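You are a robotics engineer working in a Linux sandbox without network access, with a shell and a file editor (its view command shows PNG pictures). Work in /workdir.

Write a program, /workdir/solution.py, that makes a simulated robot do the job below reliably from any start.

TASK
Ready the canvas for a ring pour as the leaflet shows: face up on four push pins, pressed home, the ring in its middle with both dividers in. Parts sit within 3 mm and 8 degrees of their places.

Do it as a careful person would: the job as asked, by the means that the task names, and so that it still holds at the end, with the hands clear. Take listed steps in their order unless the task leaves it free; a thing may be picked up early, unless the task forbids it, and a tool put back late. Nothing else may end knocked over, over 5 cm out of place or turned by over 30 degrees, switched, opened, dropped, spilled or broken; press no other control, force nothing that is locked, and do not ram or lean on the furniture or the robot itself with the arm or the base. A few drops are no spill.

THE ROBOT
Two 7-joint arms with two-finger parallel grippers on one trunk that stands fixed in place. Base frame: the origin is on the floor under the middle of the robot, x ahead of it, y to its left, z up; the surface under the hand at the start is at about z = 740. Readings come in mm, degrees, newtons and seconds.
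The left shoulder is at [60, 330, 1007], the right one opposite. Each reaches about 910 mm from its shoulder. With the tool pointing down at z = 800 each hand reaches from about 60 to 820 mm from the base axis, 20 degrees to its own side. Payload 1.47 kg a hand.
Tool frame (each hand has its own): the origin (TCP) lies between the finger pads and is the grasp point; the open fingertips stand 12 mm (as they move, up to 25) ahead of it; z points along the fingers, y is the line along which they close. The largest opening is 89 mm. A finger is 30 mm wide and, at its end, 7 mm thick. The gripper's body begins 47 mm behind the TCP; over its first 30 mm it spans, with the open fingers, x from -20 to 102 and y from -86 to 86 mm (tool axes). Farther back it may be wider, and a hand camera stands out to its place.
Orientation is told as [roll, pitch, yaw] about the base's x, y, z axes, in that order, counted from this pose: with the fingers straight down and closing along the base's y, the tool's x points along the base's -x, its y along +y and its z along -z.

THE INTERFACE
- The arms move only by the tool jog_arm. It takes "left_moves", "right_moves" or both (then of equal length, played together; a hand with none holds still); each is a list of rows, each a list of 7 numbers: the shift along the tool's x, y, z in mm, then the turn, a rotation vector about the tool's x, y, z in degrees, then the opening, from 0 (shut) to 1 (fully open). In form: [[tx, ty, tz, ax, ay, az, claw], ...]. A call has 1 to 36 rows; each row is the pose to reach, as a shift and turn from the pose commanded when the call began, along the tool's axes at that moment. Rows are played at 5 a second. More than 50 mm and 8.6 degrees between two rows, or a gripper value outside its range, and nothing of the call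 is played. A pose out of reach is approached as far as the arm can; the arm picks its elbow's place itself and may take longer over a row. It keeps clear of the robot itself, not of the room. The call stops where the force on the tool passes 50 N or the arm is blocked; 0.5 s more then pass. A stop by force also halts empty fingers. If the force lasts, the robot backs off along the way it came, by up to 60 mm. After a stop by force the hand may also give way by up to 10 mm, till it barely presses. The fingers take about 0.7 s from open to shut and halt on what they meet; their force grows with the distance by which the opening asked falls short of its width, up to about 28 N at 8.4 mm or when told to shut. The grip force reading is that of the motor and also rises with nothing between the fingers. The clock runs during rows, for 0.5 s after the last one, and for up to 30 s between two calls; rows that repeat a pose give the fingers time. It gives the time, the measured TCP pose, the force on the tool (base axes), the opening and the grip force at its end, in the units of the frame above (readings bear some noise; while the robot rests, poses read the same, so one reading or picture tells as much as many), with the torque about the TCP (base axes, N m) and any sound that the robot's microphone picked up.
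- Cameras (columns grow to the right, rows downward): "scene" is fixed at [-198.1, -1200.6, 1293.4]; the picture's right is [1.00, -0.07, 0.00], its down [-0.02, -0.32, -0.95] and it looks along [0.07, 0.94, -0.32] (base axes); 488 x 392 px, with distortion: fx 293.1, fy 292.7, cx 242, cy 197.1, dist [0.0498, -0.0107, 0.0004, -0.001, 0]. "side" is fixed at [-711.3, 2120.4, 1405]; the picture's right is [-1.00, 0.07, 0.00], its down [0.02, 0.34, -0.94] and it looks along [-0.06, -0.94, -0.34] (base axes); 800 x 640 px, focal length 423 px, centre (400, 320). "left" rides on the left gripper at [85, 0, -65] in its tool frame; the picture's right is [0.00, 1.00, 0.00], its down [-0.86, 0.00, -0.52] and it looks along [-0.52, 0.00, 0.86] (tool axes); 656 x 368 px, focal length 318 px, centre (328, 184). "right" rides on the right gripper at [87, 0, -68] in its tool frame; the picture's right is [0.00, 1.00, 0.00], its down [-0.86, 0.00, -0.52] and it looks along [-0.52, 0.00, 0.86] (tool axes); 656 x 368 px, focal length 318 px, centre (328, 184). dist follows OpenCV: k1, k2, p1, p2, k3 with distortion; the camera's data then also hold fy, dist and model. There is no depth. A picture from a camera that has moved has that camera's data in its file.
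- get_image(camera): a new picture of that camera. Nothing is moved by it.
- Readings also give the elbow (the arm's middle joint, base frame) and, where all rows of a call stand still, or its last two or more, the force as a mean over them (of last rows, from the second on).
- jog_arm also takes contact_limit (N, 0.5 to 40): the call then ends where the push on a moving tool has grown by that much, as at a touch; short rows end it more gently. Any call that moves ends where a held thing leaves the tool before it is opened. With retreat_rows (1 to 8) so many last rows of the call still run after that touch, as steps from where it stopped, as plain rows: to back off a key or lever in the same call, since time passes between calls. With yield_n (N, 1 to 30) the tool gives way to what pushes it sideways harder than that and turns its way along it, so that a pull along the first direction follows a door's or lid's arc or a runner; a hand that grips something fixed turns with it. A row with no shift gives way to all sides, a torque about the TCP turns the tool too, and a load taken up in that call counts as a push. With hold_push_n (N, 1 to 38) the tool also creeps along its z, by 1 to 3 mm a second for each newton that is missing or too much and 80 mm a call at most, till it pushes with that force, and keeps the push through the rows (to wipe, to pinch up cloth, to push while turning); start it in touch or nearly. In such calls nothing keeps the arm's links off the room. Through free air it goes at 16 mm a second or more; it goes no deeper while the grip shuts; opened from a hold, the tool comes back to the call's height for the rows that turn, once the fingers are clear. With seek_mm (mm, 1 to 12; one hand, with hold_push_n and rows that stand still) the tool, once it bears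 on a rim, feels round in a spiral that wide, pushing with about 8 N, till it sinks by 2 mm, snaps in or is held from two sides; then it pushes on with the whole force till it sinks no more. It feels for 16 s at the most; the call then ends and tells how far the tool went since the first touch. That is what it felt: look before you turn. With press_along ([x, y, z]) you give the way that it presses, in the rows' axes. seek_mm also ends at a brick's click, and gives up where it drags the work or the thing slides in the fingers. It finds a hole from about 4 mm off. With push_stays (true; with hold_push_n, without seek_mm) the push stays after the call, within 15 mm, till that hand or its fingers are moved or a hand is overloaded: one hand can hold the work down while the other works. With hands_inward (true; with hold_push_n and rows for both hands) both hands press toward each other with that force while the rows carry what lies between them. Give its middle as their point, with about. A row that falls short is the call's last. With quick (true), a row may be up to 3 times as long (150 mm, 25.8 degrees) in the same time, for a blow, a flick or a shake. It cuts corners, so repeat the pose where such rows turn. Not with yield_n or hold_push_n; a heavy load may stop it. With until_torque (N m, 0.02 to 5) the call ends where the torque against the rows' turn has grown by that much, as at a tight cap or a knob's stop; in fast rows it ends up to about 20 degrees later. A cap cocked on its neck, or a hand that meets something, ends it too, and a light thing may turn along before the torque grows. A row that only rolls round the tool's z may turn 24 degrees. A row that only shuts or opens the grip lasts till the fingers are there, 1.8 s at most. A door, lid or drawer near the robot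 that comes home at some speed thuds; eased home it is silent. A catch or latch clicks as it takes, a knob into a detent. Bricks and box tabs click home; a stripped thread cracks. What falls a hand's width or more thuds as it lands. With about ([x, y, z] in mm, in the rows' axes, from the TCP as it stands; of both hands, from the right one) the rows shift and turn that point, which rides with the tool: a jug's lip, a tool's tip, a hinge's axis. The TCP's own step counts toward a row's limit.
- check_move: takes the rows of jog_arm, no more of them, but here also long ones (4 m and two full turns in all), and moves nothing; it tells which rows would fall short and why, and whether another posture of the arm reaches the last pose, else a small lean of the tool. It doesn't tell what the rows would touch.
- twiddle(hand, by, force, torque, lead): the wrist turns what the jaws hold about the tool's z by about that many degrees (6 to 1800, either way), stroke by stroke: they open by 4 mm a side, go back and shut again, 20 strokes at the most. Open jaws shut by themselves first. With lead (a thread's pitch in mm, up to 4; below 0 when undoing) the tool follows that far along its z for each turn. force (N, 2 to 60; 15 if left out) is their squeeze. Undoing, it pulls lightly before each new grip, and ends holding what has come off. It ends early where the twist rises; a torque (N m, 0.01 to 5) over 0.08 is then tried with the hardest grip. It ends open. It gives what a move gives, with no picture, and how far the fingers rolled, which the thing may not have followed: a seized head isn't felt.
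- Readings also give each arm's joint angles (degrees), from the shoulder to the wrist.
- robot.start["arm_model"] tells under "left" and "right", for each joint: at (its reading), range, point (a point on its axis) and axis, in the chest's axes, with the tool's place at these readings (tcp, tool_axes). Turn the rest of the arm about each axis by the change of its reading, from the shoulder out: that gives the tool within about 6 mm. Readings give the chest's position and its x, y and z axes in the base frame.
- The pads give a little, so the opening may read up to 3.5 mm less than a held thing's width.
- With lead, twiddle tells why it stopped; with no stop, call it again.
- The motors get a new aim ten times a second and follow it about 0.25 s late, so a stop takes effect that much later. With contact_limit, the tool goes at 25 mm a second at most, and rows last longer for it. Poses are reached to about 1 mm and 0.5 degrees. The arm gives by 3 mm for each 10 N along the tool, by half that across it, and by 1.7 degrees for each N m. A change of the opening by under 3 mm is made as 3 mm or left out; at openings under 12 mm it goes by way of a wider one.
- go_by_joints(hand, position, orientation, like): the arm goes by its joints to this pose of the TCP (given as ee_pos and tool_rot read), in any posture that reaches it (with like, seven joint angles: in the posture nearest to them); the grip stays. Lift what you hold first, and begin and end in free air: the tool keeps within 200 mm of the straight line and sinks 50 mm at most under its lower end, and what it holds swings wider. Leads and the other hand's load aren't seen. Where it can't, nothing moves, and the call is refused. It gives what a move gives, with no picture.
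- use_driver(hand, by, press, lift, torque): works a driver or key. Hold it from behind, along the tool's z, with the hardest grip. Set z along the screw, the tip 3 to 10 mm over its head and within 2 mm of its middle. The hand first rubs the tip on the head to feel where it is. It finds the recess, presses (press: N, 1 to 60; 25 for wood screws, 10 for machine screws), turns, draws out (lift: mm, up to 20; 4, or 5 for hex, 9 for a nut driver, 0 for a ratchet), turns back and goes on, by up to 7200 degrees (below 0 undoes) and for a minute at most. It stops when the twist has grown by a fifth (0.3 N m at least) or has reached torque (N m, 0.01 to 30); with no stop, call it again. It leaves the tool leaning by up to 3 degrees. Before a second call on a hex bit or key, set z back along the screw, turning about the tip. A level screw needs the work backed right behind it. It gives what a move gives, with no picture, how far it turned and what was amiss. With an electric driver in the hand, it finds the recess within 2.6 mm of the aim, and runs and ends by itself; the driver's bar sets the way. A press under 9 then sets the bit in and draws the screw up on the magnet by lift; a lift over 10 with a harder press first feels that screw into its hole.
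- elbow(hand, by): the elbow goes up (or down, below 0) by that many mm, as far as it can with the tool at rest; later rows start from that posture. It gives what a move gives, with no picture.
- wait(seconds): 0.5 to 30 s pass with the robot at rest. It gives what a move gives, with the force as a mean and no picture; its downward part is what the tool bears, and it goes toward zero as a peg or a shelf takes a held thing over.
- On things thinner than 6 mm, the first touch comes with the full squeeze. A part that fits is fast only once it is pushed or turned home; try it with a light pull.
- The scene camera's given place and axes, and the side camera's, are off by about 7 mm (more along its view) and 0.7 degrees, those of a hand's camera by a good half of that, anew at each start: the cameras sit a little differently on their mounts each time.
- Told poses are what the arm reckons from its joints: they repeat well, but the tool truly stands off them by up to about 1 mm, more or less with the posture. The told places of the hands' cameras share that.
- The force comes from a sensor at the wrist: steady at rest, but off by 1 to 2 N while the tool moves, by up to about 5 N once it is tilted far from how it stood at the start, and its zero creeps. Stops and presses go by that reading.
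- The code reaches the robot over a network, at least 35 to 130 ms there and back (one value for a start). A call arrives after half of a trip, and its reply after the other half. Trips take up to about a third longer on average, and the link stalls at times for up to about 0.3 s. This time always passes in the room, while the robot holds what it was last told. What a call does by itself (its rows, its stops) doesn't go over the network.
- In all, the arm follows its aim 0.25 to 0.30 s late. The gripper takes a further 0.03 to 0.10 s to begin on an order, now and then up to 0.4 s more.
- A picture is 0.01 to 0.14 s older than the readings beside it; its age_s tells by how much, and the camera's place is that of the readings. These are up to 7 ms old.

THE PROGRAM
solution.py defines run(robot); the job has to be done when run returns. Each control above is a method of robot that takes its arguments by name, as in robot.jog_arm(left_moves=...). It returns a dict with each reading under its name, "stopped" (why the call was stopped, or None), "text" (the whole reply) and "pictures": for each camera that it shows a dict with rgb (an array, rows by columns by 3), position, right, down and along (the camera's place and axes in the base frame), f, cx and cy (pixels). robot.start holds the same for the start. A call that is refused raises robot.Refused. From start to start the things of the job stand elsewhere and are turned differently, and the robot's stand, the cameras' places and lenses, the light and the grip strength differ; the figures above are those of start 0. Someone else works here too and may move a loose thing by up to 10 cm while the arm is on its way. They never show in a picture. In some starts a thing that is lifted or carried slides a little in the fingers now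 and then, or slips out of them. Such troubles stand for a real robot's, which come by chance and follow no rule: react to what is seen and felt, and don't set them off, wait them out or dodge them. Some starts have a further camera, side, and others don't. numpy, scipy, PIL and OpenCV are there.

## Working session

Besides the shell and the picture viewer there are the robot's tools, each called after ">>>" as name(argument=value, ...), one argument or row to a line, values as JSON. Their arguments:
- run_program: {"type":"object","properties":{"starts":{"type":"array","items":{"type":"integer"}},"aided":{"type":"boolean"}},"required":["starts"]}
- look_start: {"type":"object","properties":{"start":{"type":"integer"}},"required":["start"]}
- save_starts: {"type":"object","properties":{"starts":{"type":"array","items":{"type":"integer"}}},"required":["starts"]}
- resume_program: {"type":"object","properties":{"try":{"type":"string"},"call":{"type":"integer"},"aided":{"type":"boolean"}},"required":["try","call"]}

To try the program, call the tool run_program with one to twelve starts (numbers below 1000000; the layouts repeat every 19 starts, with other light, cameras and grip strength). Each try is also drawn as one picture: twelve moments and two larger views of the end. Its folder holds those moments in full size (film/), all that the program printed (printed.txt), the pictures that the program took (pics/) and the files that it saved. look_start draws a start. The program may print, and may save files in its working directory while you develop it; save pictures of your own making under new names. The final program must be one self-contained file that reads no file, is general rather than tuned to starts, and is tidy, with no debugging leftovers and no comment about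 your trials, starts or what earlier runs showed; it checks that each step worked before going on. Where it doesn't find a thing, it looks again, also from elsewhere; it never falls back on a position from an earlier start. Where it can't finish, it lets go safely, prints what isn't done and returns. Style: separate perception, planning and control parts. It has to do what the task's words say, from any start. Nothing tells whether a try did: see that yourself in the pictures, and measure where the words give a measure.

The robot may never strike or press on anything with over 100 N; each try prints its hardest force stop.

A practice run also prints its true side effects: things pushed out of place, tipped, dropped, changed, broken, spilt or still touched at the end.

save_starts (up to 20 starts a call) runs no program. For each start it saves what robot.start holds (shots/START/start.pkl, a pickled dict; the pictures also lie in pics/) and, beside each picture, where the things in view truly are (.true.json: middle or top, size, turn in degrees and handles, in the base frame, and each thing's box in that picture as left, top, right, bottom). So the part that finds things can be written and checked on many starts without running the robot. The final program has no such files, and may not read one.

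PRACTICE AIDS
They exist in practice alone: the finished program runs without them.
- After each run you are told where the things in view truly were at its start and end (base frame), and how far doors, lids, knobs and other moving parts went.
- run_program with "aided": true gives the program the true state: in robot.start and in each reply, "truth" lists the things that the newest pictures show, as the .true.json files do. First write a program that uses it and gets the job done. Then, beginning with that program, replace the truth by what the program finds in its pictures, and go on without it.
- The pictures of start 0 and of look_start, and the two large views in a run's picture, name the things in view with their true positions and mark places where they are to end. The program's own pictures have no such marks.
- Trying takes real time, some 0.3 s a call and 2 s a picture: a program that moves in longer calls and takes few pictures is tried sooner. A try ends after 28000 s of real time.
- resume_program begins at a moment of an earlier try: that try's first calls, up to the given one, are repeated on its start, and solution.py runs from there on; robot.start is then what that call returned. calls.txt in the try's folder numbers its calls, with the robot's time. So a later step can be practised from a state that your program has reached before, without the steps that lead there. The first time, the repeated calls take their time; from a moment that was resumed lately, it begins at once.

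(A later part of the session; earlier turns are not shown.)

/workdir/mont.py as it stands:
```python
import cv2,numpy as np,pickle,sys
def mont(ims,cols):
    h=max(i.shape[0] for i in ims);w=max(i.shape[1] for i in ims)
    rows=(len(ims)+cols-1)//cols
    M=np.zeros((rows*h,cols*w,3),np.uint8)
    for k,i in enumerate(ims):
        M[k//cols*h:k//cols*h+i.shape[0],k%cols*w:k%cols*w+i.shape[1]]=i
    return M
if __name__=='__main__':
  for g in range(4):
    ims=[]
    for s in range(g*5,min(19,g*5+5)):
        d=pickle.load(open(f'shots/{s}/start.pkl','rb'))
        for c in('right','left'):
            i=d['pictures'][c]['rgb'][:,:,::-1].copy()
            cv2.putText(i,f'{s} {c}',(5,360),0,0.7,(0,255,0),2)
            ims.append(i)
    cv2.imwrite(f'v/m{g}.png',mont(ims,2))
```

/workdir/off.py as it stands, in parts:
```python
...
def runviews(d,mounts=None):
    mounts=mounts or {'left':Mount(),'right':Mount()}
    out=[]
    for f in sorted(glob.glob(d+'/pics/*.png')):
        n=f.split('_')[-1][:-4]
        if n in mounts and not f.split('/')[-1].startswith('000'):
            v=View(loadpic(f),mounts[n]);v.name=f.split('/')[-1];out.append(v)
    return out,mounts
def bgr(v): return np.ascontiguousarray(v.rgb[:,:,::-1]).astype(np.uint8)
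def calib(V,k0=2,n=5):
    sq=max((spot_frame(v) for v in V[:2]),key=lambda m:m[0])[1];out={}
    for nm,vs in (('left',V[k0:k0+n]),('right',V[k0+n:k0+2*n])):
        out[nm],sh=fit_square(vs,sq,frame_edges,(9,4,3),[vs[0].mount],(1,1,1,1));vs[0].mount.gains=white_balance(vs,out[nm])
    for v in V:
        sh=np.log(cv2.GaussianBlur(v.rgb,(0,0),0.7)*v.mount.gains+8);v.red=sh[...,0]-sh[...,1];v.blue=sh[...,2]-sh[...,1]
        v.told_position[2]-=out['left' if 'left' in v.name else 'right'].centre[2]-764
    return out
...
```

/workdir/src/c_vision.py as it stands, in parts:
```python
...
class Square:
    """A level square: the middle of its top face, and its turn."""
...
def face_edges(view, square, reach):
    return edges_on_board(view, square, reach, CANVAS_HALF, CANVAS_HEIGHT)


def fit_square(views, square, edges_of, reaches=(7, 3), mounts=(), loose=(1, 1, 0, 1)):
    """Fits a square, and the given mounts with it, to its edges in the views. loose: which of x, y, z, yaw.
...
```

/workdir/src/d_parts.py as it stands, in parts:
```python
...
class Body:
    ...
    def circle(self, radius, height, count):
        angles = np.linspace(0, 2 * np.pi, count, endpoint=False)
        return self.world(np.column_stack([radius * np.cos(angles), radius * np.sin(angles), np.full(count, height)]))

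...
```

>>> run_program(
  starts=[63,64,65,66,67,68,69,70,71,72,73,74],
)

```text
start 63: the program ran to its end; ended at 1228 s after 811 calls; force stops 0; side effects: none; picture: runs/035_start63/film.png
truly, at the start (base frame, mm): primed canvas middle [516.0, -128.0, 755.0], turned -89.0 degrees; pouring ring middle [558.0, -478.0, 769.0], turned -179.0 degrees; pink divider middle [559.0, -317.0, 776.0], turned 1.0 degrees; teal divider middle [560.0, -387.0, 776.0], turned 1.0 degrees; push pin middle [589.0, 187.0, 755.0], turned 90.0 degrees; push pin middle [502.0, 190.0, 755.0], turned 115.0 degrees; push pin middle [367.0, 22.0, 755.0], turned -139.0 degrees; push pin middle [380.0, 87.0, 755.0], turned -127.0 degrees; canvas work board middle [494.0, -128.0, 751.0], turned -89.0 degrees
truly, at the end (base frame, mm): primed canvas middle [512.0, -128.0, 777.0], turned 130.0 degrees; pouring ring middle [512.0, -128.0, 809.0], turned -140.0 degrees; pink divider middle [512.0, -128.0, 818.0], turned -50.0 degrees; teal divider middle [512.0, -128.0, 818.0], turned 40.0 degrees; push pin middle [500.0, -249.0, 762.0], turned -62.0 degrees; teal mailer left inner wall middle [485.0, -781.0, 741.0], turned to 0.0 degrees (shut 90.0, open 0.0); teal mailer left wall top middle [485.0, -815.0, 741.0], turned to 0.0 degrees (shut 90.0, open 0.0); teal mailer left front ear middle [399.0, -860.0, 741.0], turned to -0.0 degrees (shut 90.0, open 0.0); teal mailer left outer wall middle [485.0, -850.0, 741.0], turned to -0.0 degrees (shut 90.0, open 0.0)
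truly, parts that move: teal mailer left inner wall turns from 90 (shut) to 0 (open) degrees: 0 at the start, 0 to 0 on the way, 0 at the end; teal mailer left wall top turns from 90 (shut) to 0 (open) degrees: 0 at the start, 0 to 0 on the way, 0 at the end; teal mailer left front ear turns from 90 (shut) to 0 (open) degrees: -0 at the start, -0 to -0 on the way, -0 at the end; teal mailer left outer wall turns from 90 (shut) to 0 (open) degrees: -0 at the start, -0 to -0 on the way, -0 at the end; teal mailer left back ear turns from 90 (shut) to 0 (open) degrees: 0 at the start, 0 to 0 on the way, 0 at the end; teal mailer left lid wing turns from 90 (shut) to 0 (open) degrees: 0 at the start, 0 to 0 on the way, 0 at the end
Stopped, as a divider isn't in its grooves. Not done: checking the ring and its dividers.

start 64: the program ran to its end; ended at 955 s after 600 calls; force stops 0; side effects: none; picture: runs/035_start64/film.png
truly, at the start (base frame, mm): primed canvas middle [470.0, 2.0, 755.0], turned -90.0 degrees; pouring ring middle [345.0, -175.0, 769.0], turned 160.0 degrees; pink divider middle [510.0, -188.0, 776.0], turned 0.0 degrees; teal divider middle [510.0, -258.0, 776.0], turned 0.0 degrees; push pin middle [318.0, 65.0, 755.0], turned 94.0 degrees; push pin middle [573.0, 167.0, 755.0], turned -126.0 degrees; push pin middle [540.0, 174.0, 755.0], turned -86.0 degrees; canvas work board middle [448.0, 2.0, 751.0], turned -90.0 degrees; leaflet middle [760.0, -21.0, 873.0], turned -96.0 degrees
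truly, at the end (base frame, mm): primed canvas middle [468.0, -4.0, 777.0], turned -91.0 degrees; pouring ring middle [467.0, -4.0, 809.0], turned 179.0 degrees; pink divider middle [468.0, -4.0, 818.0], turned -91.0 degrees; teal divider middle [467.0, -4.0, 818.0], turned -1.0 degrees; push pin middle [381.0, -89.0, 762.0], turned 101.0 degrees; teal mailer left inner wall middle [435.0, -681.0, 741.0], turned to 0.0 degrees (shut 90.0, open 0.0); teal mailer left wall top middle [435.0, -715.0, 741.0], turned to 0.0 degrees (shut 90.0, open 0.0)
truly, parts that move: teal mailer left inner wall turns from 90 (shut) to 0 (open) degrees: 0 at the start, 0 to 0 on the way, 0 at the end; teal mailer left wall top turns from 90 (shut) to 0 (open) degrees: 0 at the start, 0 to 0 on the way, 0 at the end

start 65: the program ran to its end; ended at 936 s after 580 calls; force stops 0; side effects: none; picture: runs/035_start65/film.png
truly, at the start (base frame, mm): primed canvas middle [414.0, -71.0, 755.0], turned -90.0 degrees; pouring ring middle [303.0, -319.0, 769.0], turned 34.0 degrees; pink divider middle [454.0, -261.0, 776.0], turned 0.0 degrees; teal divider middle [454.0, -331.0, 776.0], turned 0.0 degrees; push pin middle [450.0, 275.0, 755.0], turned 11.0 degrees; push pin middle [261.0, 25.0, 755.0], turned -88.0 degrees; push pin middle [273.0, 203.0, 755.0], turned 98.0 degrees; push pin middle [345.0, 270.0, 755.0], turned 85.0 degrees; canvas work board middle [392.0, -71.0, 751.0], turned -90.0 degrees; leaflet middle [719.0, -52.0, 873.0], turned -92.0 degrees
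truly, at the end (base frame, mm): primed canvas middle [404.0, -79.0, 778.0], turned -90.0 degrees; pouring ring middle [404.0, -78.0, 810.0], turned -2.0 degrees; pink divider middle [404.0, -78.0, 818.0], turned -92.0 degrees; teal divider middle [404.0, -78.0, 818.0], turned -2.0 degrees; push pin middle [318.0, -166.0, 762.0], turned 81.0 degrees; push pin middle [490.0, -165.0, 762.0], turned 80.0 degrees; teal mailer left inner wall middle [385.0, -731.0, 741.0], turned to 0.0 degrees (shut 90.0, open 0.0); teal mailer left wall top middle [385.0, -765.0, 741.0], turned to 0.0 degrees (shut 90.0, open 0.0); teal mailer left outer wall middle [385.0, -800.0, 741.0], turned to -0.0 degrees (shut 90.0, open 0.0)
truly, parts that move: teal mailer left inner wall turns from 90 (shut) to 0 (open) degrees: 0 at the start, 0 to 0 on the way, 0 at the end; teal mailer left wall top turns from 90 (shut) to 0 (open) degrees: 0 at the start, 0 to 0 on the way, 0 at the end; teal mailer left outer wall turns from 90 (shut) to 0 (open) degrees: -0 at the start, -0 to -0 on the way, -0 at the end

start 66: the program ran to its end; ended at 1344 s after 808 calls; force stops 0; side effects: none; picture: runs/035_start66/film.png
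truly, at the start (base frame, mm): primed canvas middle [513.0, -3.0, 755.0], turned -90.0 degrees; pouring ring middle [535.0, -325.0, 769.0], turned -54.0 degrees; pink divider middle [554.0, -192.0, 776.0], turned 0.0 degrees; teal divider middle [554.0, -262.0, 776.0], turned 0.0 degrees; push pin middle [586.0, 188.0, 755.0], turned 61.0 degrees; push pin middle [554.0, 302.0, 755.0], turned -5.0 degrees; push pin middle [588.0, 150.0, 755.0], turned 35.0 degrees; push pin middle [402.0, 192.0, 755.0], turned 109.0 degrees; leaflet middle [812.0, -39.0, 873.0], turned -78.0 degrees; canvas work board middle [491.0, -3.0, 751.0], turned -90.0 degrees
truly, at the end (base frame, mm): primed canvas middle [512.0, -13.0, 777.0], turned -89.0 degrees; pouring ring middle [512.0, -13.0, 809.0], turned -89.0 degrees; pink divider middle [512.0, -12.0, 818.0], turned -90.0 degrees; teal divider middle [513.0, -12.0, 818.0], turned 1.0 degrees; push pin middle [427.0, -101.0, 762.0], turned 148.0 degrees; push pin middle [597.0, 75.0, 762.0], turned 89.0 degrees; push pin middle [600.0, -98.0, 762.0], turned 86.0 degrees; push pin middle [425.0, 72.0, 762.0], turned 82.0 degrees; teal mailer left inner wall middle [485.0, -681.0, 741.0], turned to 0.0 degrees (shut 90.0, open 0.0); teal mailer left wall top middle [485.0, -715.0, 741.0], turned to 0.0 degrees (shut 90.0, open 0.0)
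truly, parts that move: teal mailer left inner wall turns from 90 (shut) to 0 (open) degrees: 0 at the start, 0 to 0 on the way, 0 at the end; teal mailer left outer wall turns from 90 (shut) to 0 (open) degrees: -0 at the start, -0 to -0 on the way, -0 at the end; teal mailer left wall top turns from 90 (shut) to 0 (open) degrees: 0 at the start, 0 to 0 on the way, 0 at the end; teal mailer left back ear turns from 90 (shut) to 0 (open) degrees: 0 at the start, 0 to 0 on the way, 0 at the end

start 67: the program ran to its end; ended at 849 s after 518 calls; force stops 0; side effects: none; picture: runs/035_start67/film.png
truly, at the start (base frame, mm): primed canvas middle [466.0, -101.0, 755.0], turned -90.0 degrees; pouring ring middle [415.0, -373.0, 769.0], turned -166.0 degrees; pink divider middle [507.0, -290.0, 776.0], turned 0.0 degrees; teal divider middle [507.0, -360.0, 776.0], turned 0.0 degrees; push pin middle [445.0, 35.0, 755.0], turned 158.0 degrees; push pin middle [538.0, 140.0, 755.0], turned -31.0 degrees; push pin middle [506.0, 78.0, 755.0], turned 176.0 degrees; canvas work board middle [444.0, -101.0, 751.0], turned -90.0 degrees; leaflet middle [754.0, -173.0, 873.0], turned -97.0 degrees
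truly, at the end (base frame, mm): primed canvas middle [461.0, -107.0, 777.0], turned -90.0 degrees; pouring ring middle [461.0, -106.0, 809.0], turned 178.0 degrees; pink divider middle [461.0, -106.0, 818.0], turned -92.0 degrees; teal divider middle [461.0, -106.0, 818.0], turned -2.0 degrees; push pin middle [375.0, -193.0, 762.0], turned 80.0 degrees; teal mailer left inner wall middle [435.0, -781.0, 741.0], turned to 0.0 degrees (shut 90.0, open 0.0); teal mailer left wall top middle [435.0, -815.0, 741.0], turned to 0.0 degrees (shut 90.0, open 0.0)
truly, parts that move: teal mailer left inner wall turns from 90 (shut) to 0 (open) degrees: 0 at the start, 0 to 0 on the way, 0 at the end; teal mailer left wall top turns from 90 (shut) to 0 (open) degrees: 0 at the start, 0 to 0 on the way, 0 at the end

start 68: the program ran to its end; ended at 1114 s after 669 calls; force stops 0; side effects: none; picture: runs/035_start68/film.png
truly, at the start (base frame, mm): primed canvas middle [463.0, -163.0, 755.0], turned -90.0 degrees; pouring ring middle [324.0, -420.0, 769.0], turned 25.0 degrees; pink divider middle [502.0, -353.0, 776.0], turned 0.0 degrees; teal divider middle [502.0, -423.0, 776.0], turned 0.0 degrees; push pin middle [317.0, -36.0, 755.0], turned 137.0 degrees; push pin middle [401.0, -16.0, 755.0], turned 25.0 degrees; push pin middle [470.0, -16.0, 755.0], turned -38.0 degrees; push pin middle [506.0, 68.0, 755.0], turned 110.0 degrees; canvas work board middle [441.0, -163.0, 751.0], turned -90.0 degrees; leaflet middle [747.0, -178.0, 873.0], turned -87.0 degrees; teal mailer left inner wall middle [435.0, -781.0, 741.0], turned to 0.0 degrees (shut 90.0, open 0.0)
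truly, at the end (base frame, mm): primed canvas middle [455.0, -171.0, 777.0], turned -89.0 degrees; pouring ring middle [455.0, -172.0, 809.0], turned 1.0 degrees; pink divider middle [455.0, -172.0, 818.0], turned -89.0 degrees; teal divider middle [455.0, -172.0, 818.0], turned 1.0 degrees; push pin middle [368.0, -86.0, 762.0], turned 100.0 degrees; push pin middle [370.0, -258.0, 762.0], turned 145.0 degrees; push pin middle [540.0, -84.0, 763.0], turned 7.0 degrees; push pin middle [542.0, -257.0, 762.0], turned 82.0 degrees; teal mailer left inner wall middle [435.0, -781.0, 741.0], turned to 0.0 degrees (shut 90.0, open 0.0); teal mailer left wall top middle [435.0, -815.0, 741.0], turned to 0.0 degrees (shut 90.0, open 0.0); teal mailer left outer wall middle [435.0, -850.0, 741.0], turned to -0.0 degrees (shut 90.0, open 0.0); teal mailer left front ear middle [349.0, -860.0, 741.0], turned to -0.0 degrees (shut 90.0, open 0.0); teal mailer left back ear middle [522.0, -860.0, 741.0], turned to 0.0 degrees (shut 90.0, open 0.0)
truly, parts that move: teal mailer left inner wall turns from 90 (shut) to 0 (open) degrees: 0 at the start, 0 to 0 on the way, 0 at the end; teal mailer left wall top turns from 90 (shut) to 0 (open) degrees: 0 at the start, 0 to 0 on the way, 0 at the end; teal mailer left outer wall turns from 90 (shut) to 0 (open) degrees: -0 at the start, -0 to -0 on the way, -0 at the end; teal mailer left front ear turns from 90 (shut) to 0 (open) degrees: -0 at the start, -0 to -0 on the way, -0 at the end; teal mailer left back ear turns from 90 (shut) to 0 (open) degrees: 0 at the start, 0 to 0 on the way, 0 at the end

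start 69: the program ran to its end; ended at 999 s after 605 calls; force stops 0; side effects: none; picture: runs/035_start69/film.png
truly, at the start (base frame, mm): primed canvas middle [422.0, -10.0, 755.0], turned -90.0 degrees; pouring ring middle [337.0, -295.0, 769.0], turned -119.0 degrees; pink divider middle [463.0, -200.0, 776.0], turned 0.0 degrees; teal divider middle [463.0, -270.0, 776.0], turned 0.0 degrees; push pin middle [335.0, 191.0, 755.0], turned -124.0 degrees; push pin middle [523.0, 259.0, 755.0], turned 113.0 degrees; push pin middle [480.0, 234.0, 755.0], turned -23.0 degrees; leaflet middle [698.0, -84.0, 873.0], turned -94.0 degrees; canvas work board middle [400.0, -10.0, 751.0], turned -90.0 degrees
truly, at the end (base frame, mm): primed canvas middle [412.0, -19.0, 777.0], turned -90.0 degrees; pouring ring middle [412.0, -20.0, 809.0], turned -91.0 degrees; pink divider middle [411.0, -20.0, 818.0], turned -91.0 degrees; teal divider middle [412.0, -20.0, 818.0], turned -1.0 degrees; push pin middle [498.0, -106.0, 762.0], turned 101.0 degrees; push pin middle [326.0, -105.0, 763.0], turned 80.0 degrees; teal mailer left inner wall middle [385.0, -681.0, 741.0], turned to 0.0 degrees (shut 90.0, open 0.0); teal mailer left wall top middle [385.0, -715.0, 741.0], turned to 0.0 degrees (shut 90.0, open 0.0); teal mailer left outer wall middle [385.0, -750.0, 741.0], turned to -0.0 degrees (shut 90.0, open 0.0)
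truly, parts that move: teal mailer left inner wall turns from 90 (shut) to 0 (open) degrees: 0 at the start, 0 to 0 on the way, 0 at the end; teal mailer left wall top turns from 90 (shut) to 0 (open) degrees: 0 at the start, 0 to 0 on the way, 0 at the end; teal mailer left outer wall turns from 90 (shut) to 0 (open) degrees: -0 at the start, -0 to -0 on the way, -0 at the end

start 70: the program ran to its end; ended at 1311 s after 820 calls; force stops 0; side effects: none; picture: runs/035_start70/film.png
truly, at the start (base frame, mm): primed canvas middle [472.0, -60.0, 755.0], turned -90.0 degrees; pouring ring middle [542.0, -396.0, 769.0], turned -111.0 degrees; pink divider middle [513.0, -250.0, 776.0], turned 0.0 degrees; teal divider middle [513.0, -320.0, 776.0], turned 0.0 degrees; push pin middle [364.0, 83.0, 755.0], turned 141.0 degrees; push pin middle [447.0, 109.0, 755.0], turned 134.0 degrees; push pin middle [370.0, 267.0, 755.0], turned -27.0 degrees; push pin middle [511.0, 215.0, 755.0], turned 69.0 degrees; canvas work board middle [450.0, -60.0, 751.0], turned -90.0 degrees; leaflet middle [762.0, -124.0, 873.0], turned -93.0 degrees
truly, at the end (base frame, mm): primed canvas middle [468.0, -60.0, 777.0], turned 126.0 degrees; pouring ring middle [468.0, -60.0, 809.0], turned -144.0 degrees; pink divider middle [468.0, -60.0, 818.0], turned -55.0 degrees; teal divider middle [468.0, -60.0, 818.0], turned 36.0 degrees; push pin middle [449.0, -180.0, 762.0], turned -100.0 degrees; push pin middle [486.0, 61.0, 762.0], turned -45.0 degrees; push pin middle [588.0, -78.0, 762.0], turned -43.0 degrees; push pin middle [347.0, -41.0, 762.0], turned -65.0 degrees; teal mailer left inner wall middle [435.0, -731.0, 741.0], turned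 to 0.0 degrees (shut 90.0, open 0.0); teal mailer left wall top middle [435.0, -765.0, 741.0], turned to 0.0 degrees (shut 90.0, open 0.0); teal mailer left outer wall middle [435.0, -800.0, 741.0], turned to -0.0 degrees (shut 90.0, open 0.0)
truly, parts that move: teal mailer left inner wall turns from 90 (shut) to 0 (open) degrees: 0 at the start, 0 to 0 on the way, 0 at the end; teal mailer left wall top turns from 90 (shut) to 0 (open) degrees: 0 at the start, 0 to 0 on the way, 0 at the end; teal mailer left outer wall turns from 90 (shut) to 0 (open) degrees: -0 at the start, -0 to -0 on the way, -0 at the end; teal mailer left back ear turns from 90 (shut) to 0 (open) degrees: 0 at the start, 0 to 0 on the way, 0 at the end; teal mailer left lid wing turns from 90 (shut) to 0 (open) degrees: 0 at the start, 0 to 0 on the way, 0 at the end
Stopped, as a divider isn't in its grooves. Not done: checking the ring and its dividers.

start 71: the program ran to its end; ended at 1290 s after 855 calls; force stops 0; side effects: none; picture: runs/035_start71/film.png
truly, at the start (base frame, mm): primed canvas middle [468.0, -75.0, 755.0], turned -89.0 degrees; pouring ring middle [592.0, -327.0, 769.0], turned -177.0 degrees; pink divider middle [510.0, -264.0, 776.0], turned 1.0 degrees; teal divider middle [511.0, -334.0, 776.0], turned 1.0 degrees; push pin middle [320.0, 146.0, 755.0], turned 93.0 degrees; push pin middle [395.0, 196.0, 755.0], turned -18.0 degrees; push pin middle [354.0, 90.0, 755.0], turned -98.0 degrees; push pin middle [506.0, 145.0, 755.0], turned -63.0 degrees; canvas work board middle [446.0, -75.0, 751.0], turned -89.0 degrees; leaflet middle [773.0, -77.0, 873.0], turned -83.0 degrees
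truly, at the end (base frame, mm): primed canvas middle [466.0, -71.0, 777.0], turned -91.0 degrees; pouring ring middle [467.0, -71.0, 809.0], turned -180.0 degrees; pink divider middle [510.0, -264.0, 776.0], turned 1.0 degrees; teal divider middle [511.0, -334.0, 776.0], turned 1.0 degrees; push pin middle [553.0, 14.0, 762.0], turned 108.0 degrees; push pin middle [552.0, -158.0, 762.0], turned 99.0 degrees; push pin middle [381.0, 16.0, 762.0], turned 80.0 degrees; push pin middle [379.0, -156.0, 762.0], turned 101.0 degrees; teal mailer left inner wall middle [435.0, -731.0, 741.0], turned to 0.0 degrees (shut 90.0, open 0.0); teal mailer left wall top middle [435.0, -765.0, 741.0], turned to 0.0 degrees (shut 90.0, open 0.0); teal mailer left outer wall middle [435.0, -800.0, 741.0], turned to -0.0 degrees (shut 90.0, open 0.0); teal mailer left front ear middle [349.0, -810.0, 741.0], turned to -0.0 degrees (shut 90.0, open 0.0)
truly, parts that move: teal mailer left inner wall turns from 90 (shut) to 0 (open) degrees: 0 at the start, 0 to 0 on the way, 0 at the end; teal mailer left wall top turns from 90 (shut) to 0 (open) degrees: 0 at the start, 0 to 0 on the way, 0 at the end; teal mailer left outer wall turns from 90 (shut) to 0 (open) degrees: -0 at the start, -0 to -0 on the way, -0 at the end; teal mailer left front ear turns from 90 (shut) to 0 (open) degrees: -0 at the start, -0 to -0 on the way, -0 at the end
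Stopped, as the canvas is no longer where it was seen. Not done: standing the ring in the canvas's middle; putting the pink divider in; putting the teal divider in; checking the ring and its dividers.

start 72: the program ran to its end; ended at 1069 s after 659 calls; force stops 0; side effects: none; picture: runs/035_start72/film.png
truly, at the start (base frame, mm): primed canvas middle [461.0, 85.0, 755.0], turned -90.0 degrees; pouring ring middle [350.0, -194.0, 769.0], turned -120.0 degrees; pink divider middle [501.0, -105.0, 776.0], turned 0.0 degrees; teal divider middle [500.0, -175.0, 776.0], turned 0.0 degrees; push pin middle [338.0, 281.0, 755.0], turned -170.0 degrees; push pin middle [574.0, 308.0, 755.0], turned -48.0 degrees; push pin middle [337.0, 22.0, 755.0], turned 64.0 degrees; push pin middle [588.0, 231.0, 755.0], turned 74.0 degrees; canvas work board middle [439.0, 85.0, 751.0], turned -90.0 degrees; leaflet middle [763.0, 84.0, 873.0], turned -95.0 degrees
truly, at the end (base frame, mm): primed canvas middle [455.0, 75.0, 777.0], turned -90.0 degrees; pouring ring middle [455.0, 75.0, 809.0], turned -89.0 degrees; pink divider middle [455.0, 75.0, 818.0], turned -90.0 degrees; teal divider middle [455.0, 74.0, 818.0], turned 1.0 degrees; push pin middle [368.0, -10.0, 762.0], turned 79.0 degrees; teal mailer left inner wall middle [435.0, -581.0, 741.0], turned to 0.0 degrees (shut 90.0, open 0.0); teal mailer left wall top middle [435.0, -615.0, 741.0], turned to 0.0 degrees (shut 90.0, open 0.0); teal mailer left outer wall middle [435.0, -650.0, 741.0], turned to -0.0 degrees (shut 90.0, open 0.0); teal mailer left front ear middle [349.0, -660.0, 741.0], turned to -0.0 degrees (shut 90.0, open 0.0)
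truly, parts that move: teal mailer left inner wall turns from 90 (shut) to 0 (open) degrees: 0 at the start, 0 to 0 on the way, 0 at the end; teal mailer left wall top turns from 90 (shut) to 0 (open) degrees: 0 at the start, 0 to 0 on the way, 0 at the end; teal mailer left outer wall turns from 90 (shut) to 0 (open) degrees: -0 at the start, -0 to -0 on the way, -0 at the end; teal mailer left front ear turns from 90 (shut) to 0 (open) degrees: -0 at the start, -0 to -0 on the way, -0 at the end

start 73: the program ran to its end; ended at 770 s after 497 calls; force stops 0; side effects: none; picture: runs/035_start73/film.png
truly, at the start (base frame, mm): primed canvas middle [472.0, -60.0, 755.0], turned -90.0 degrees; pouring ring middle [438.0, -242.0, 769.0], turned 8.0 degrees; pink divider middle [513.0, -250.0, 776.0], turned 0.0 degrees; teal divider middle [513.0, -320.0, 776.0], turned 0.0 degrees; push pin middle [537.0, 67.0, 755.0], turned 14.0 degrees; push pin middle [321.0, 162.0, 755.0], turned -175.0 degrees; push pin middle [573.0, 93.0, 755.0], turned 25.0 degrees; push pin middle [334.0, 22.0, 755.0], turned -144.0 degrees; canvas work board middle [450.0, -60.0, 751.0], turned -90.0 degrees; leaflet middle [749.0, -147.0, 873.0], turned -95.0 degrees
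truly, at the end (base frame, mm): primed canvas middle [460.0, -51.0, 777.0], turned -91.0 degrees; pouring ring middle [461.0, -50.0, 809.0], turned -1.0 degrees; pink divider middle [461.0, -50.0, 818.0], turned -91.0 degrees; teal divider middle [461.0, -50.0, 818.0], turned -1.0 degrees; push pin middle [372.0, -136.0, 762.0], turned 79.0 degrees; teal mailer left inner wall middle [435.0, -731.0, 741.0], turned to 0.0 degrees (shut 90.0, open 0.0); teal mailer left wall top middle [435.0, -765.0, 741.0], turned to 0.0 degrees (shut 90.0, open 0.0); teal mailer left outer wall middle [435.0, -800.0, 741.0], turned to -0.0 degrees (shut 90.0, open 0.0)
truly, parts that move: teal mailer left inner wall turns from 90 (shut) to 0 (open) degrees: 0 at the start, 0 to 0 on the way, 0 at the end; teal mailer left outer wall turns from 90 (shut) to 0 (open) degrees: -0 at the start, -0 to -0 on the way, -0 at the end; teal mailer left wall top turns from 90 (shut) to 0 (open) degrees: 0 at the start, 0 to 0 on the way, 0 at the end

start 74: the program ran to its end; ended at 1012 s after 597 calls; force stops 0; side effects: none; picture: runs/035_start74/film.png
truly, at the start (base frame, mm): primed canvas middle [422.0, -10.0, 755.0], turned -90.0 degrees; pouring ring middle [369.0, -309.0, 769.0], turned -33.0 degrees; pink divider middle [463.0, -200.0, 776.0], turned 0.0 degrees; teal divider middle [463.0, -270.0, 776.0], turned 0.0 degrees; push pin middle [257.0, 181.0, 755.0], turned 105.0 degrees; push pin middle [329.0, 154.0, 755.0], turned -168.0 degrees; push pin middle [280.0, 41.0, 755.0], turned 129.0 degrees; push pin middle [337.0, 250.0, 755.0], turned 13.0 degrees; canvas work board middle [400.0, -10.0, 751.0], turned -90.0 degrees;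 leaflet middle [708.0, -21.0, 873.0], turned -86.0 degrees
truly, at the end (base frame, mm): primed canvas middle [413.0, -18.0, 777.0], turned -90.0 degrees; pouring ring middle [413.0, -20.0, 809.0], turned -3.0 degrees; pink divider middle [414.0, -20.0, 818.0], turned -93.0 degrees; teal divider middle [414.0, -20.0, 818.0], turned -3.0 degrees; push pin middle [499.0, -105.0, 762.0], turned -36.0 degrees; push pin middle [326.0, -104.0, 762.0], turned 150.0 degrees; teal mailer left inner wall middle [385.0, -681.0, 741.0], turned to 0.0 degrees (shut 90.0, open 0.0); teal mailer left wall top middle [385.0, -715.0, 741.0], turned to 0.0 degrees (shut 90.0, open 0.0); teal mailer left outer wall middle [385.0, -750.0, 741.0], turned to -0.0 degrees (shut 90.0, open 0.0)
truly, parts that move: teal mailer left inner wall turns from 90 (shut) to 0 (open) degrees: 0 at the start, 0 to 0 on the way, 0 at the end; teal mailer left outer wall turns from 90 (shut) to 0 (open) degrees: -0 at the start, -0 to -0 on the way, -0 at the end; teal mailer left wall top turns from 90 (shut) to 0 (open) degrees: 0 at the start, 0 to 0 on the way, 0 at the end
```

View /workdir/runs/035_start71/film.png

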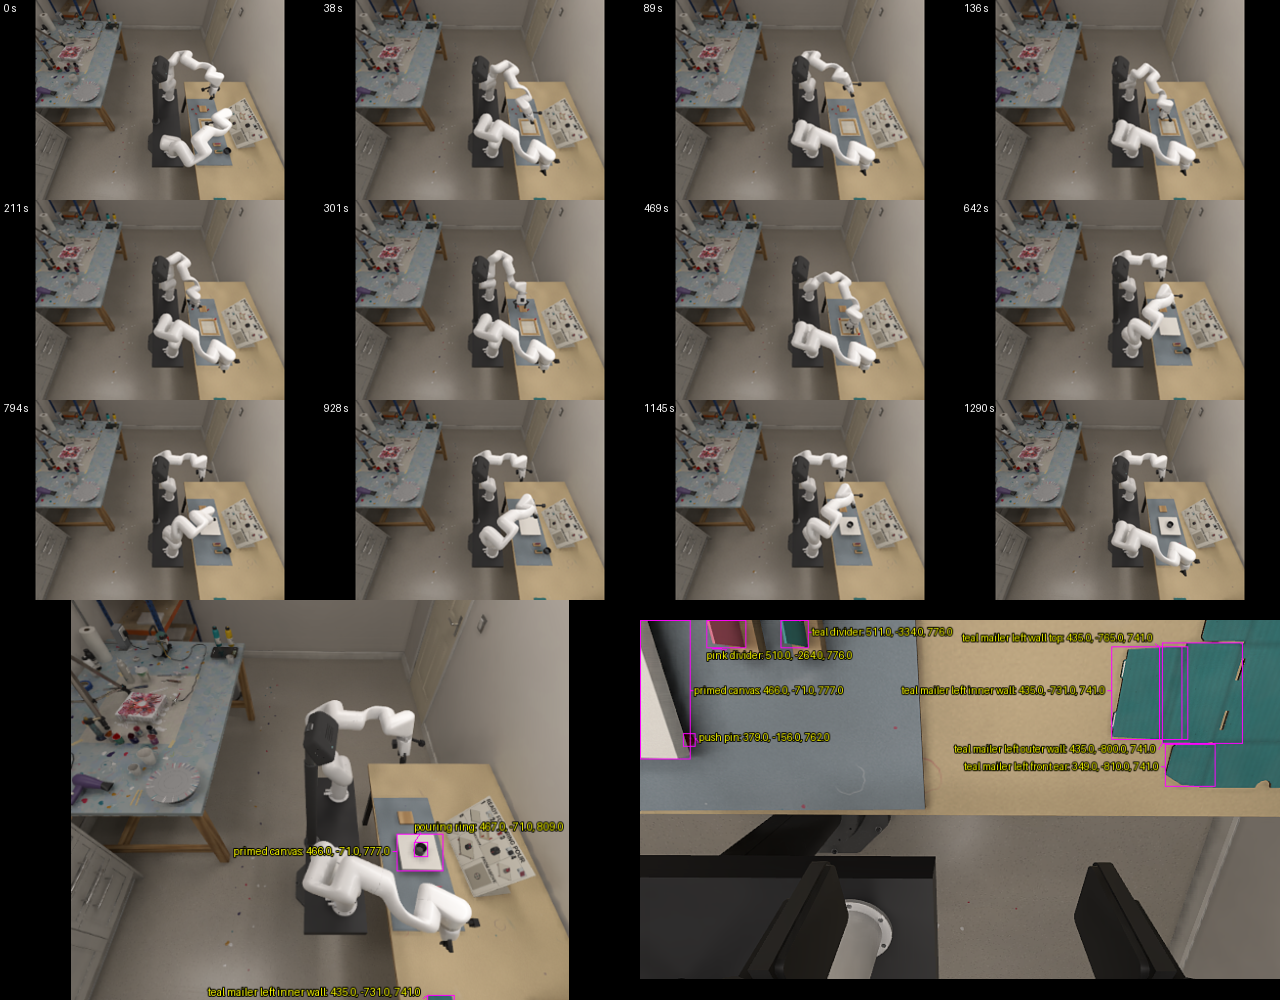

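```bash
cd /workdir; cp solution.py final_v1.py; ls runs/035_start71 runs/035_start71/pics | head -20; ls runs/035_start71/pics | wc -l; tail -30 runs/035_start71/calls.txt; cat off.py
```

```text
runs/035_start71:
calls.txt
film
film.png
pics
printed.txt
solution.py

runs/035_start71/pics:
000_left.json
000_left.png
000_right.json
000_right.png
000_scene.json
000_scene.png
000_side.json
000_side.png
007_left.json
007_left.png
012_right.json
308
826 1248.3 s jog_arm
827 1249.7 s jog_arm
828 1251.4 s jog_arm
829 1252.8 s jog_arm
830 1254.2 s jog_arm
831 1257.2 s jog_arm
832 1258.3 s wait
833 1258.3 s get_image
834 1260.2 s jog_arm
835 1261.2 s wait
836 1261.3 s get_image
837 1263.8 s jog_arm
838 1264.8 s wait
839 1264.8 s get_image
840 1267.7 s jog_arm
841 1268.8 s wait
842 1268.8 s get_image
843 1271.8 s jog_arm
844 1272.9 s wait
845 1272.9 s get_image
846 1276.1 s jog_arm
847 1277.1 s wait
848 1277.2 s get_image
849 1278.8 s wait
850 1280.6 s jog_arm
851 1282.0 s jog_arm
852 1283.7 s jog_arm
853 1285.1 s jog_arm
854 1286.7 s jog_arm
855 1290.4 s jog_arm
import json,glob,os,sys,time
for f in ['a_head','a_const','b_geom','c_vision','d_parts','d_ring','e_kin','f_plan']:
    if os.path.exists(f'/workdir/src/{f}.py'): exec(compile(open(f'/workdir/src/{f}.py').read(),f,'exec'))
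from mont import mont
def log(*a): pass
np.set_printoptions(suppress=True,linewidth=200,precision=2)
def loadpic(f):
    c=json.load(open(f.replace('.png','.json')));c['rgb']=cv2.imread(f)[:,:,::-1].copy();return c
def runviews(d,mounts=None):
    mounts=mounts or {'left':Mount(),'right':Mount()}
    out=[]
    for f in sorted(glob.glob(d+'/pics/*.png')):
        n=f.split('_')[-1][:-4]
        if n in mounts and not f.split('/')[-1].startswith('000'):
            v=View(loadpic(f),mounts[n]);v.name=f.split('/')[-1];out.append(v)
    return out,mounts
def bgr(v): return np.ascontiguousarray(v.rgb[:,:,::-1]).astype(np.uint8)
def calib(V,k0=2,n=5):
    sq=max((spot_frame(v) for v in V[:2]),key=lambda m:m[0])[1];out={}
    for nm,vs in (('left',V[k0:k0+n]),('right',V[k0+n:k0+2*n])):
        out[nm],sh=fit_square(vs,sq,frame_edges,(9,4,3),[vs[0].mount],(1,1,1,1));vs[0].mount.gains=white_balance(vs,out[nm])
    for v in V:
        sh=np.log(cv2.GaussianBlur(v.rgb,(0,0),0.7)*v.mount.gains+8);v.red=sh[...,0]-sh[...,1];v.blue=sh[...,2]-sh[...,1]
        v.told_position[2]-=out['left' if 'left' in v.name else 'right'].centre[2]-764
    return out
def drawpin(v,pin,sc=5,size=45):
    c=np.round(v.project(pin.middle)).astype(int)-size
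    im=cv2.warpAffine(bgr(v),np.float32([[sc,0,-sc*c[0]],[0,sc,-sc*c[1]]]),(int(2*size*sc),)*2,flags=cv2.INTER_CUBIC)
    im=(255*(im/255.)**.7).astype(np.uint8)
    pts,f,n,g=pin.edges(v,2)
    for p in v.project(pin.outline(v.position)[0]): cv2.circle(im,tuple(np.round((p-c)*sc).astype(int)),1,(0,255,0),-1)
    for p in f[g]: cv2.circle(im,tuple(np.round((p-c)*sc).astype(int)),1,(255,255,0),-1)
    if isinstance(pin,Pin): cv2.circle(im,tuple(np.round((v.project(pin.along(PIN_TIP))-c)*sc).astype(int)),3,(0,255,255),1)
    return im
def truths(s):
    T={}
    for f in glob.glob(f'shots/{s}/pics/*.true.json'):
        for t in json.load(open(f))['things']:T[t['name']]=t
    return T
import pickle
def calviews(d):
    c=pickle.load(open(d+'/cal.pkl','rb'));M={};O={}
    for n,(off,err,g) in zip(('left','right'),c[:2]):
        M[n]=Mount();M[n].error=err;M[n].gains=g;O[n]=off
    V={}
    for f in sorted(glob.glob(d+'/pics/*.png')):
        k,n=f.split('/')[-1][:-4].split('_')
        if n in M and int(k): V[int(k)]=View(loadpic(f),M[n],O[n])
    return V,Square(c[2],c[3])
```

```bash
cd /workdir && cat mont.py; cat > t21.py <<'E'
from off import *
V,M=runviews('runs/035_start71')
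out=calib(V)
print([(k,s.centre,s.yaw) for k,s in out.items()],[ (m.error,m.gains) for m in M.values()])
vs=V[-6:]
print([v.name for v in vs])
sq=Square([466,-71,786],-1)
for pair in (vs[-2:],vs[-4:-2],vs[-6:-4]):
  s,sh=fit_square(pair,sq,face_edges,(8,4,3)); print(s.centre,s.yaw,sh)
ims=[]
for v in vs:
    im=bgr(v)
    pts,f,n,g=face_edges(v,sq,8)
    for p,gg in zip(f,g): cv2.circle(im,tuple(np.round(p).astype(int)),2,(0,255,0) if gg else (0,0,255),-1)
    ims.append(im)
cv2.imwrite('v/a.png',np.vstack([np.hstack(ims[k:k+2]) for k in (0,2,4)]))
E
python t21.py
```

```text
import cv2,numpy as np,pickle,sys
def mont(ims,cols):
    h=max(i.shape[0] for i in ims);w=max(i.shape[1] for i in ims)
    rows=(len(ims)+cols-1)//cols
    M=np.zeros((rows*h,cols*w,3),np.uint8)
    for k,i in enumerate(ims):
        M[k//cols*h:k//cols*h+i.shape[0],k%cols*w:k%cols*w+i.shape[1]]=i
    return M
if __name__=='__main__':
  for g in range(4):
    ims=[]
    for s in range(g*5,min(19,g*5+5)):
        d=pickle.load(open(f'shots/{s}/start.pkl','rb'))
        for c in('right','left'):
            i=d['pictures'][c]['rgb'][:,:,::-1].copy()
            cv2.putText(i,f'{s} {c}',(5,360),0,0.7,(0,255,0),2)
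            ims.append(i)
    cv2.imwrite(f'v/m{g}.png',mont(ims,2))
[('left', array([467.58, -74.66, 763.96]), 0.799360371541661), ('right', array([467.24, -74.02, 764.27]), 0.7723288303212724)] [(array([-4.38,  1.96, -9.67, -0.22, -0.11, -0.02, -0.  ]), array([0.94, 0.99, 1.08], dtype=float32)), (array([-0.87, -2.15, -2.85, -0.54,  0.04, -0.28, -0.  ]), array([0.91, 0.99, 1.12], dtype=float32))]
['893_right.png', '896_right.png', '899_right.png', '902_right.png', '906_right.png', '909_right.png']
[466.66 -70.49 786.  ] -0.388927090353208 0.3958333333333333
[465.66 -70.38 786.  ] -0.4925552435016391 0.1527777777777778
[466.22 -69.98 786.  ] -0.276175074337773 0.1875
```

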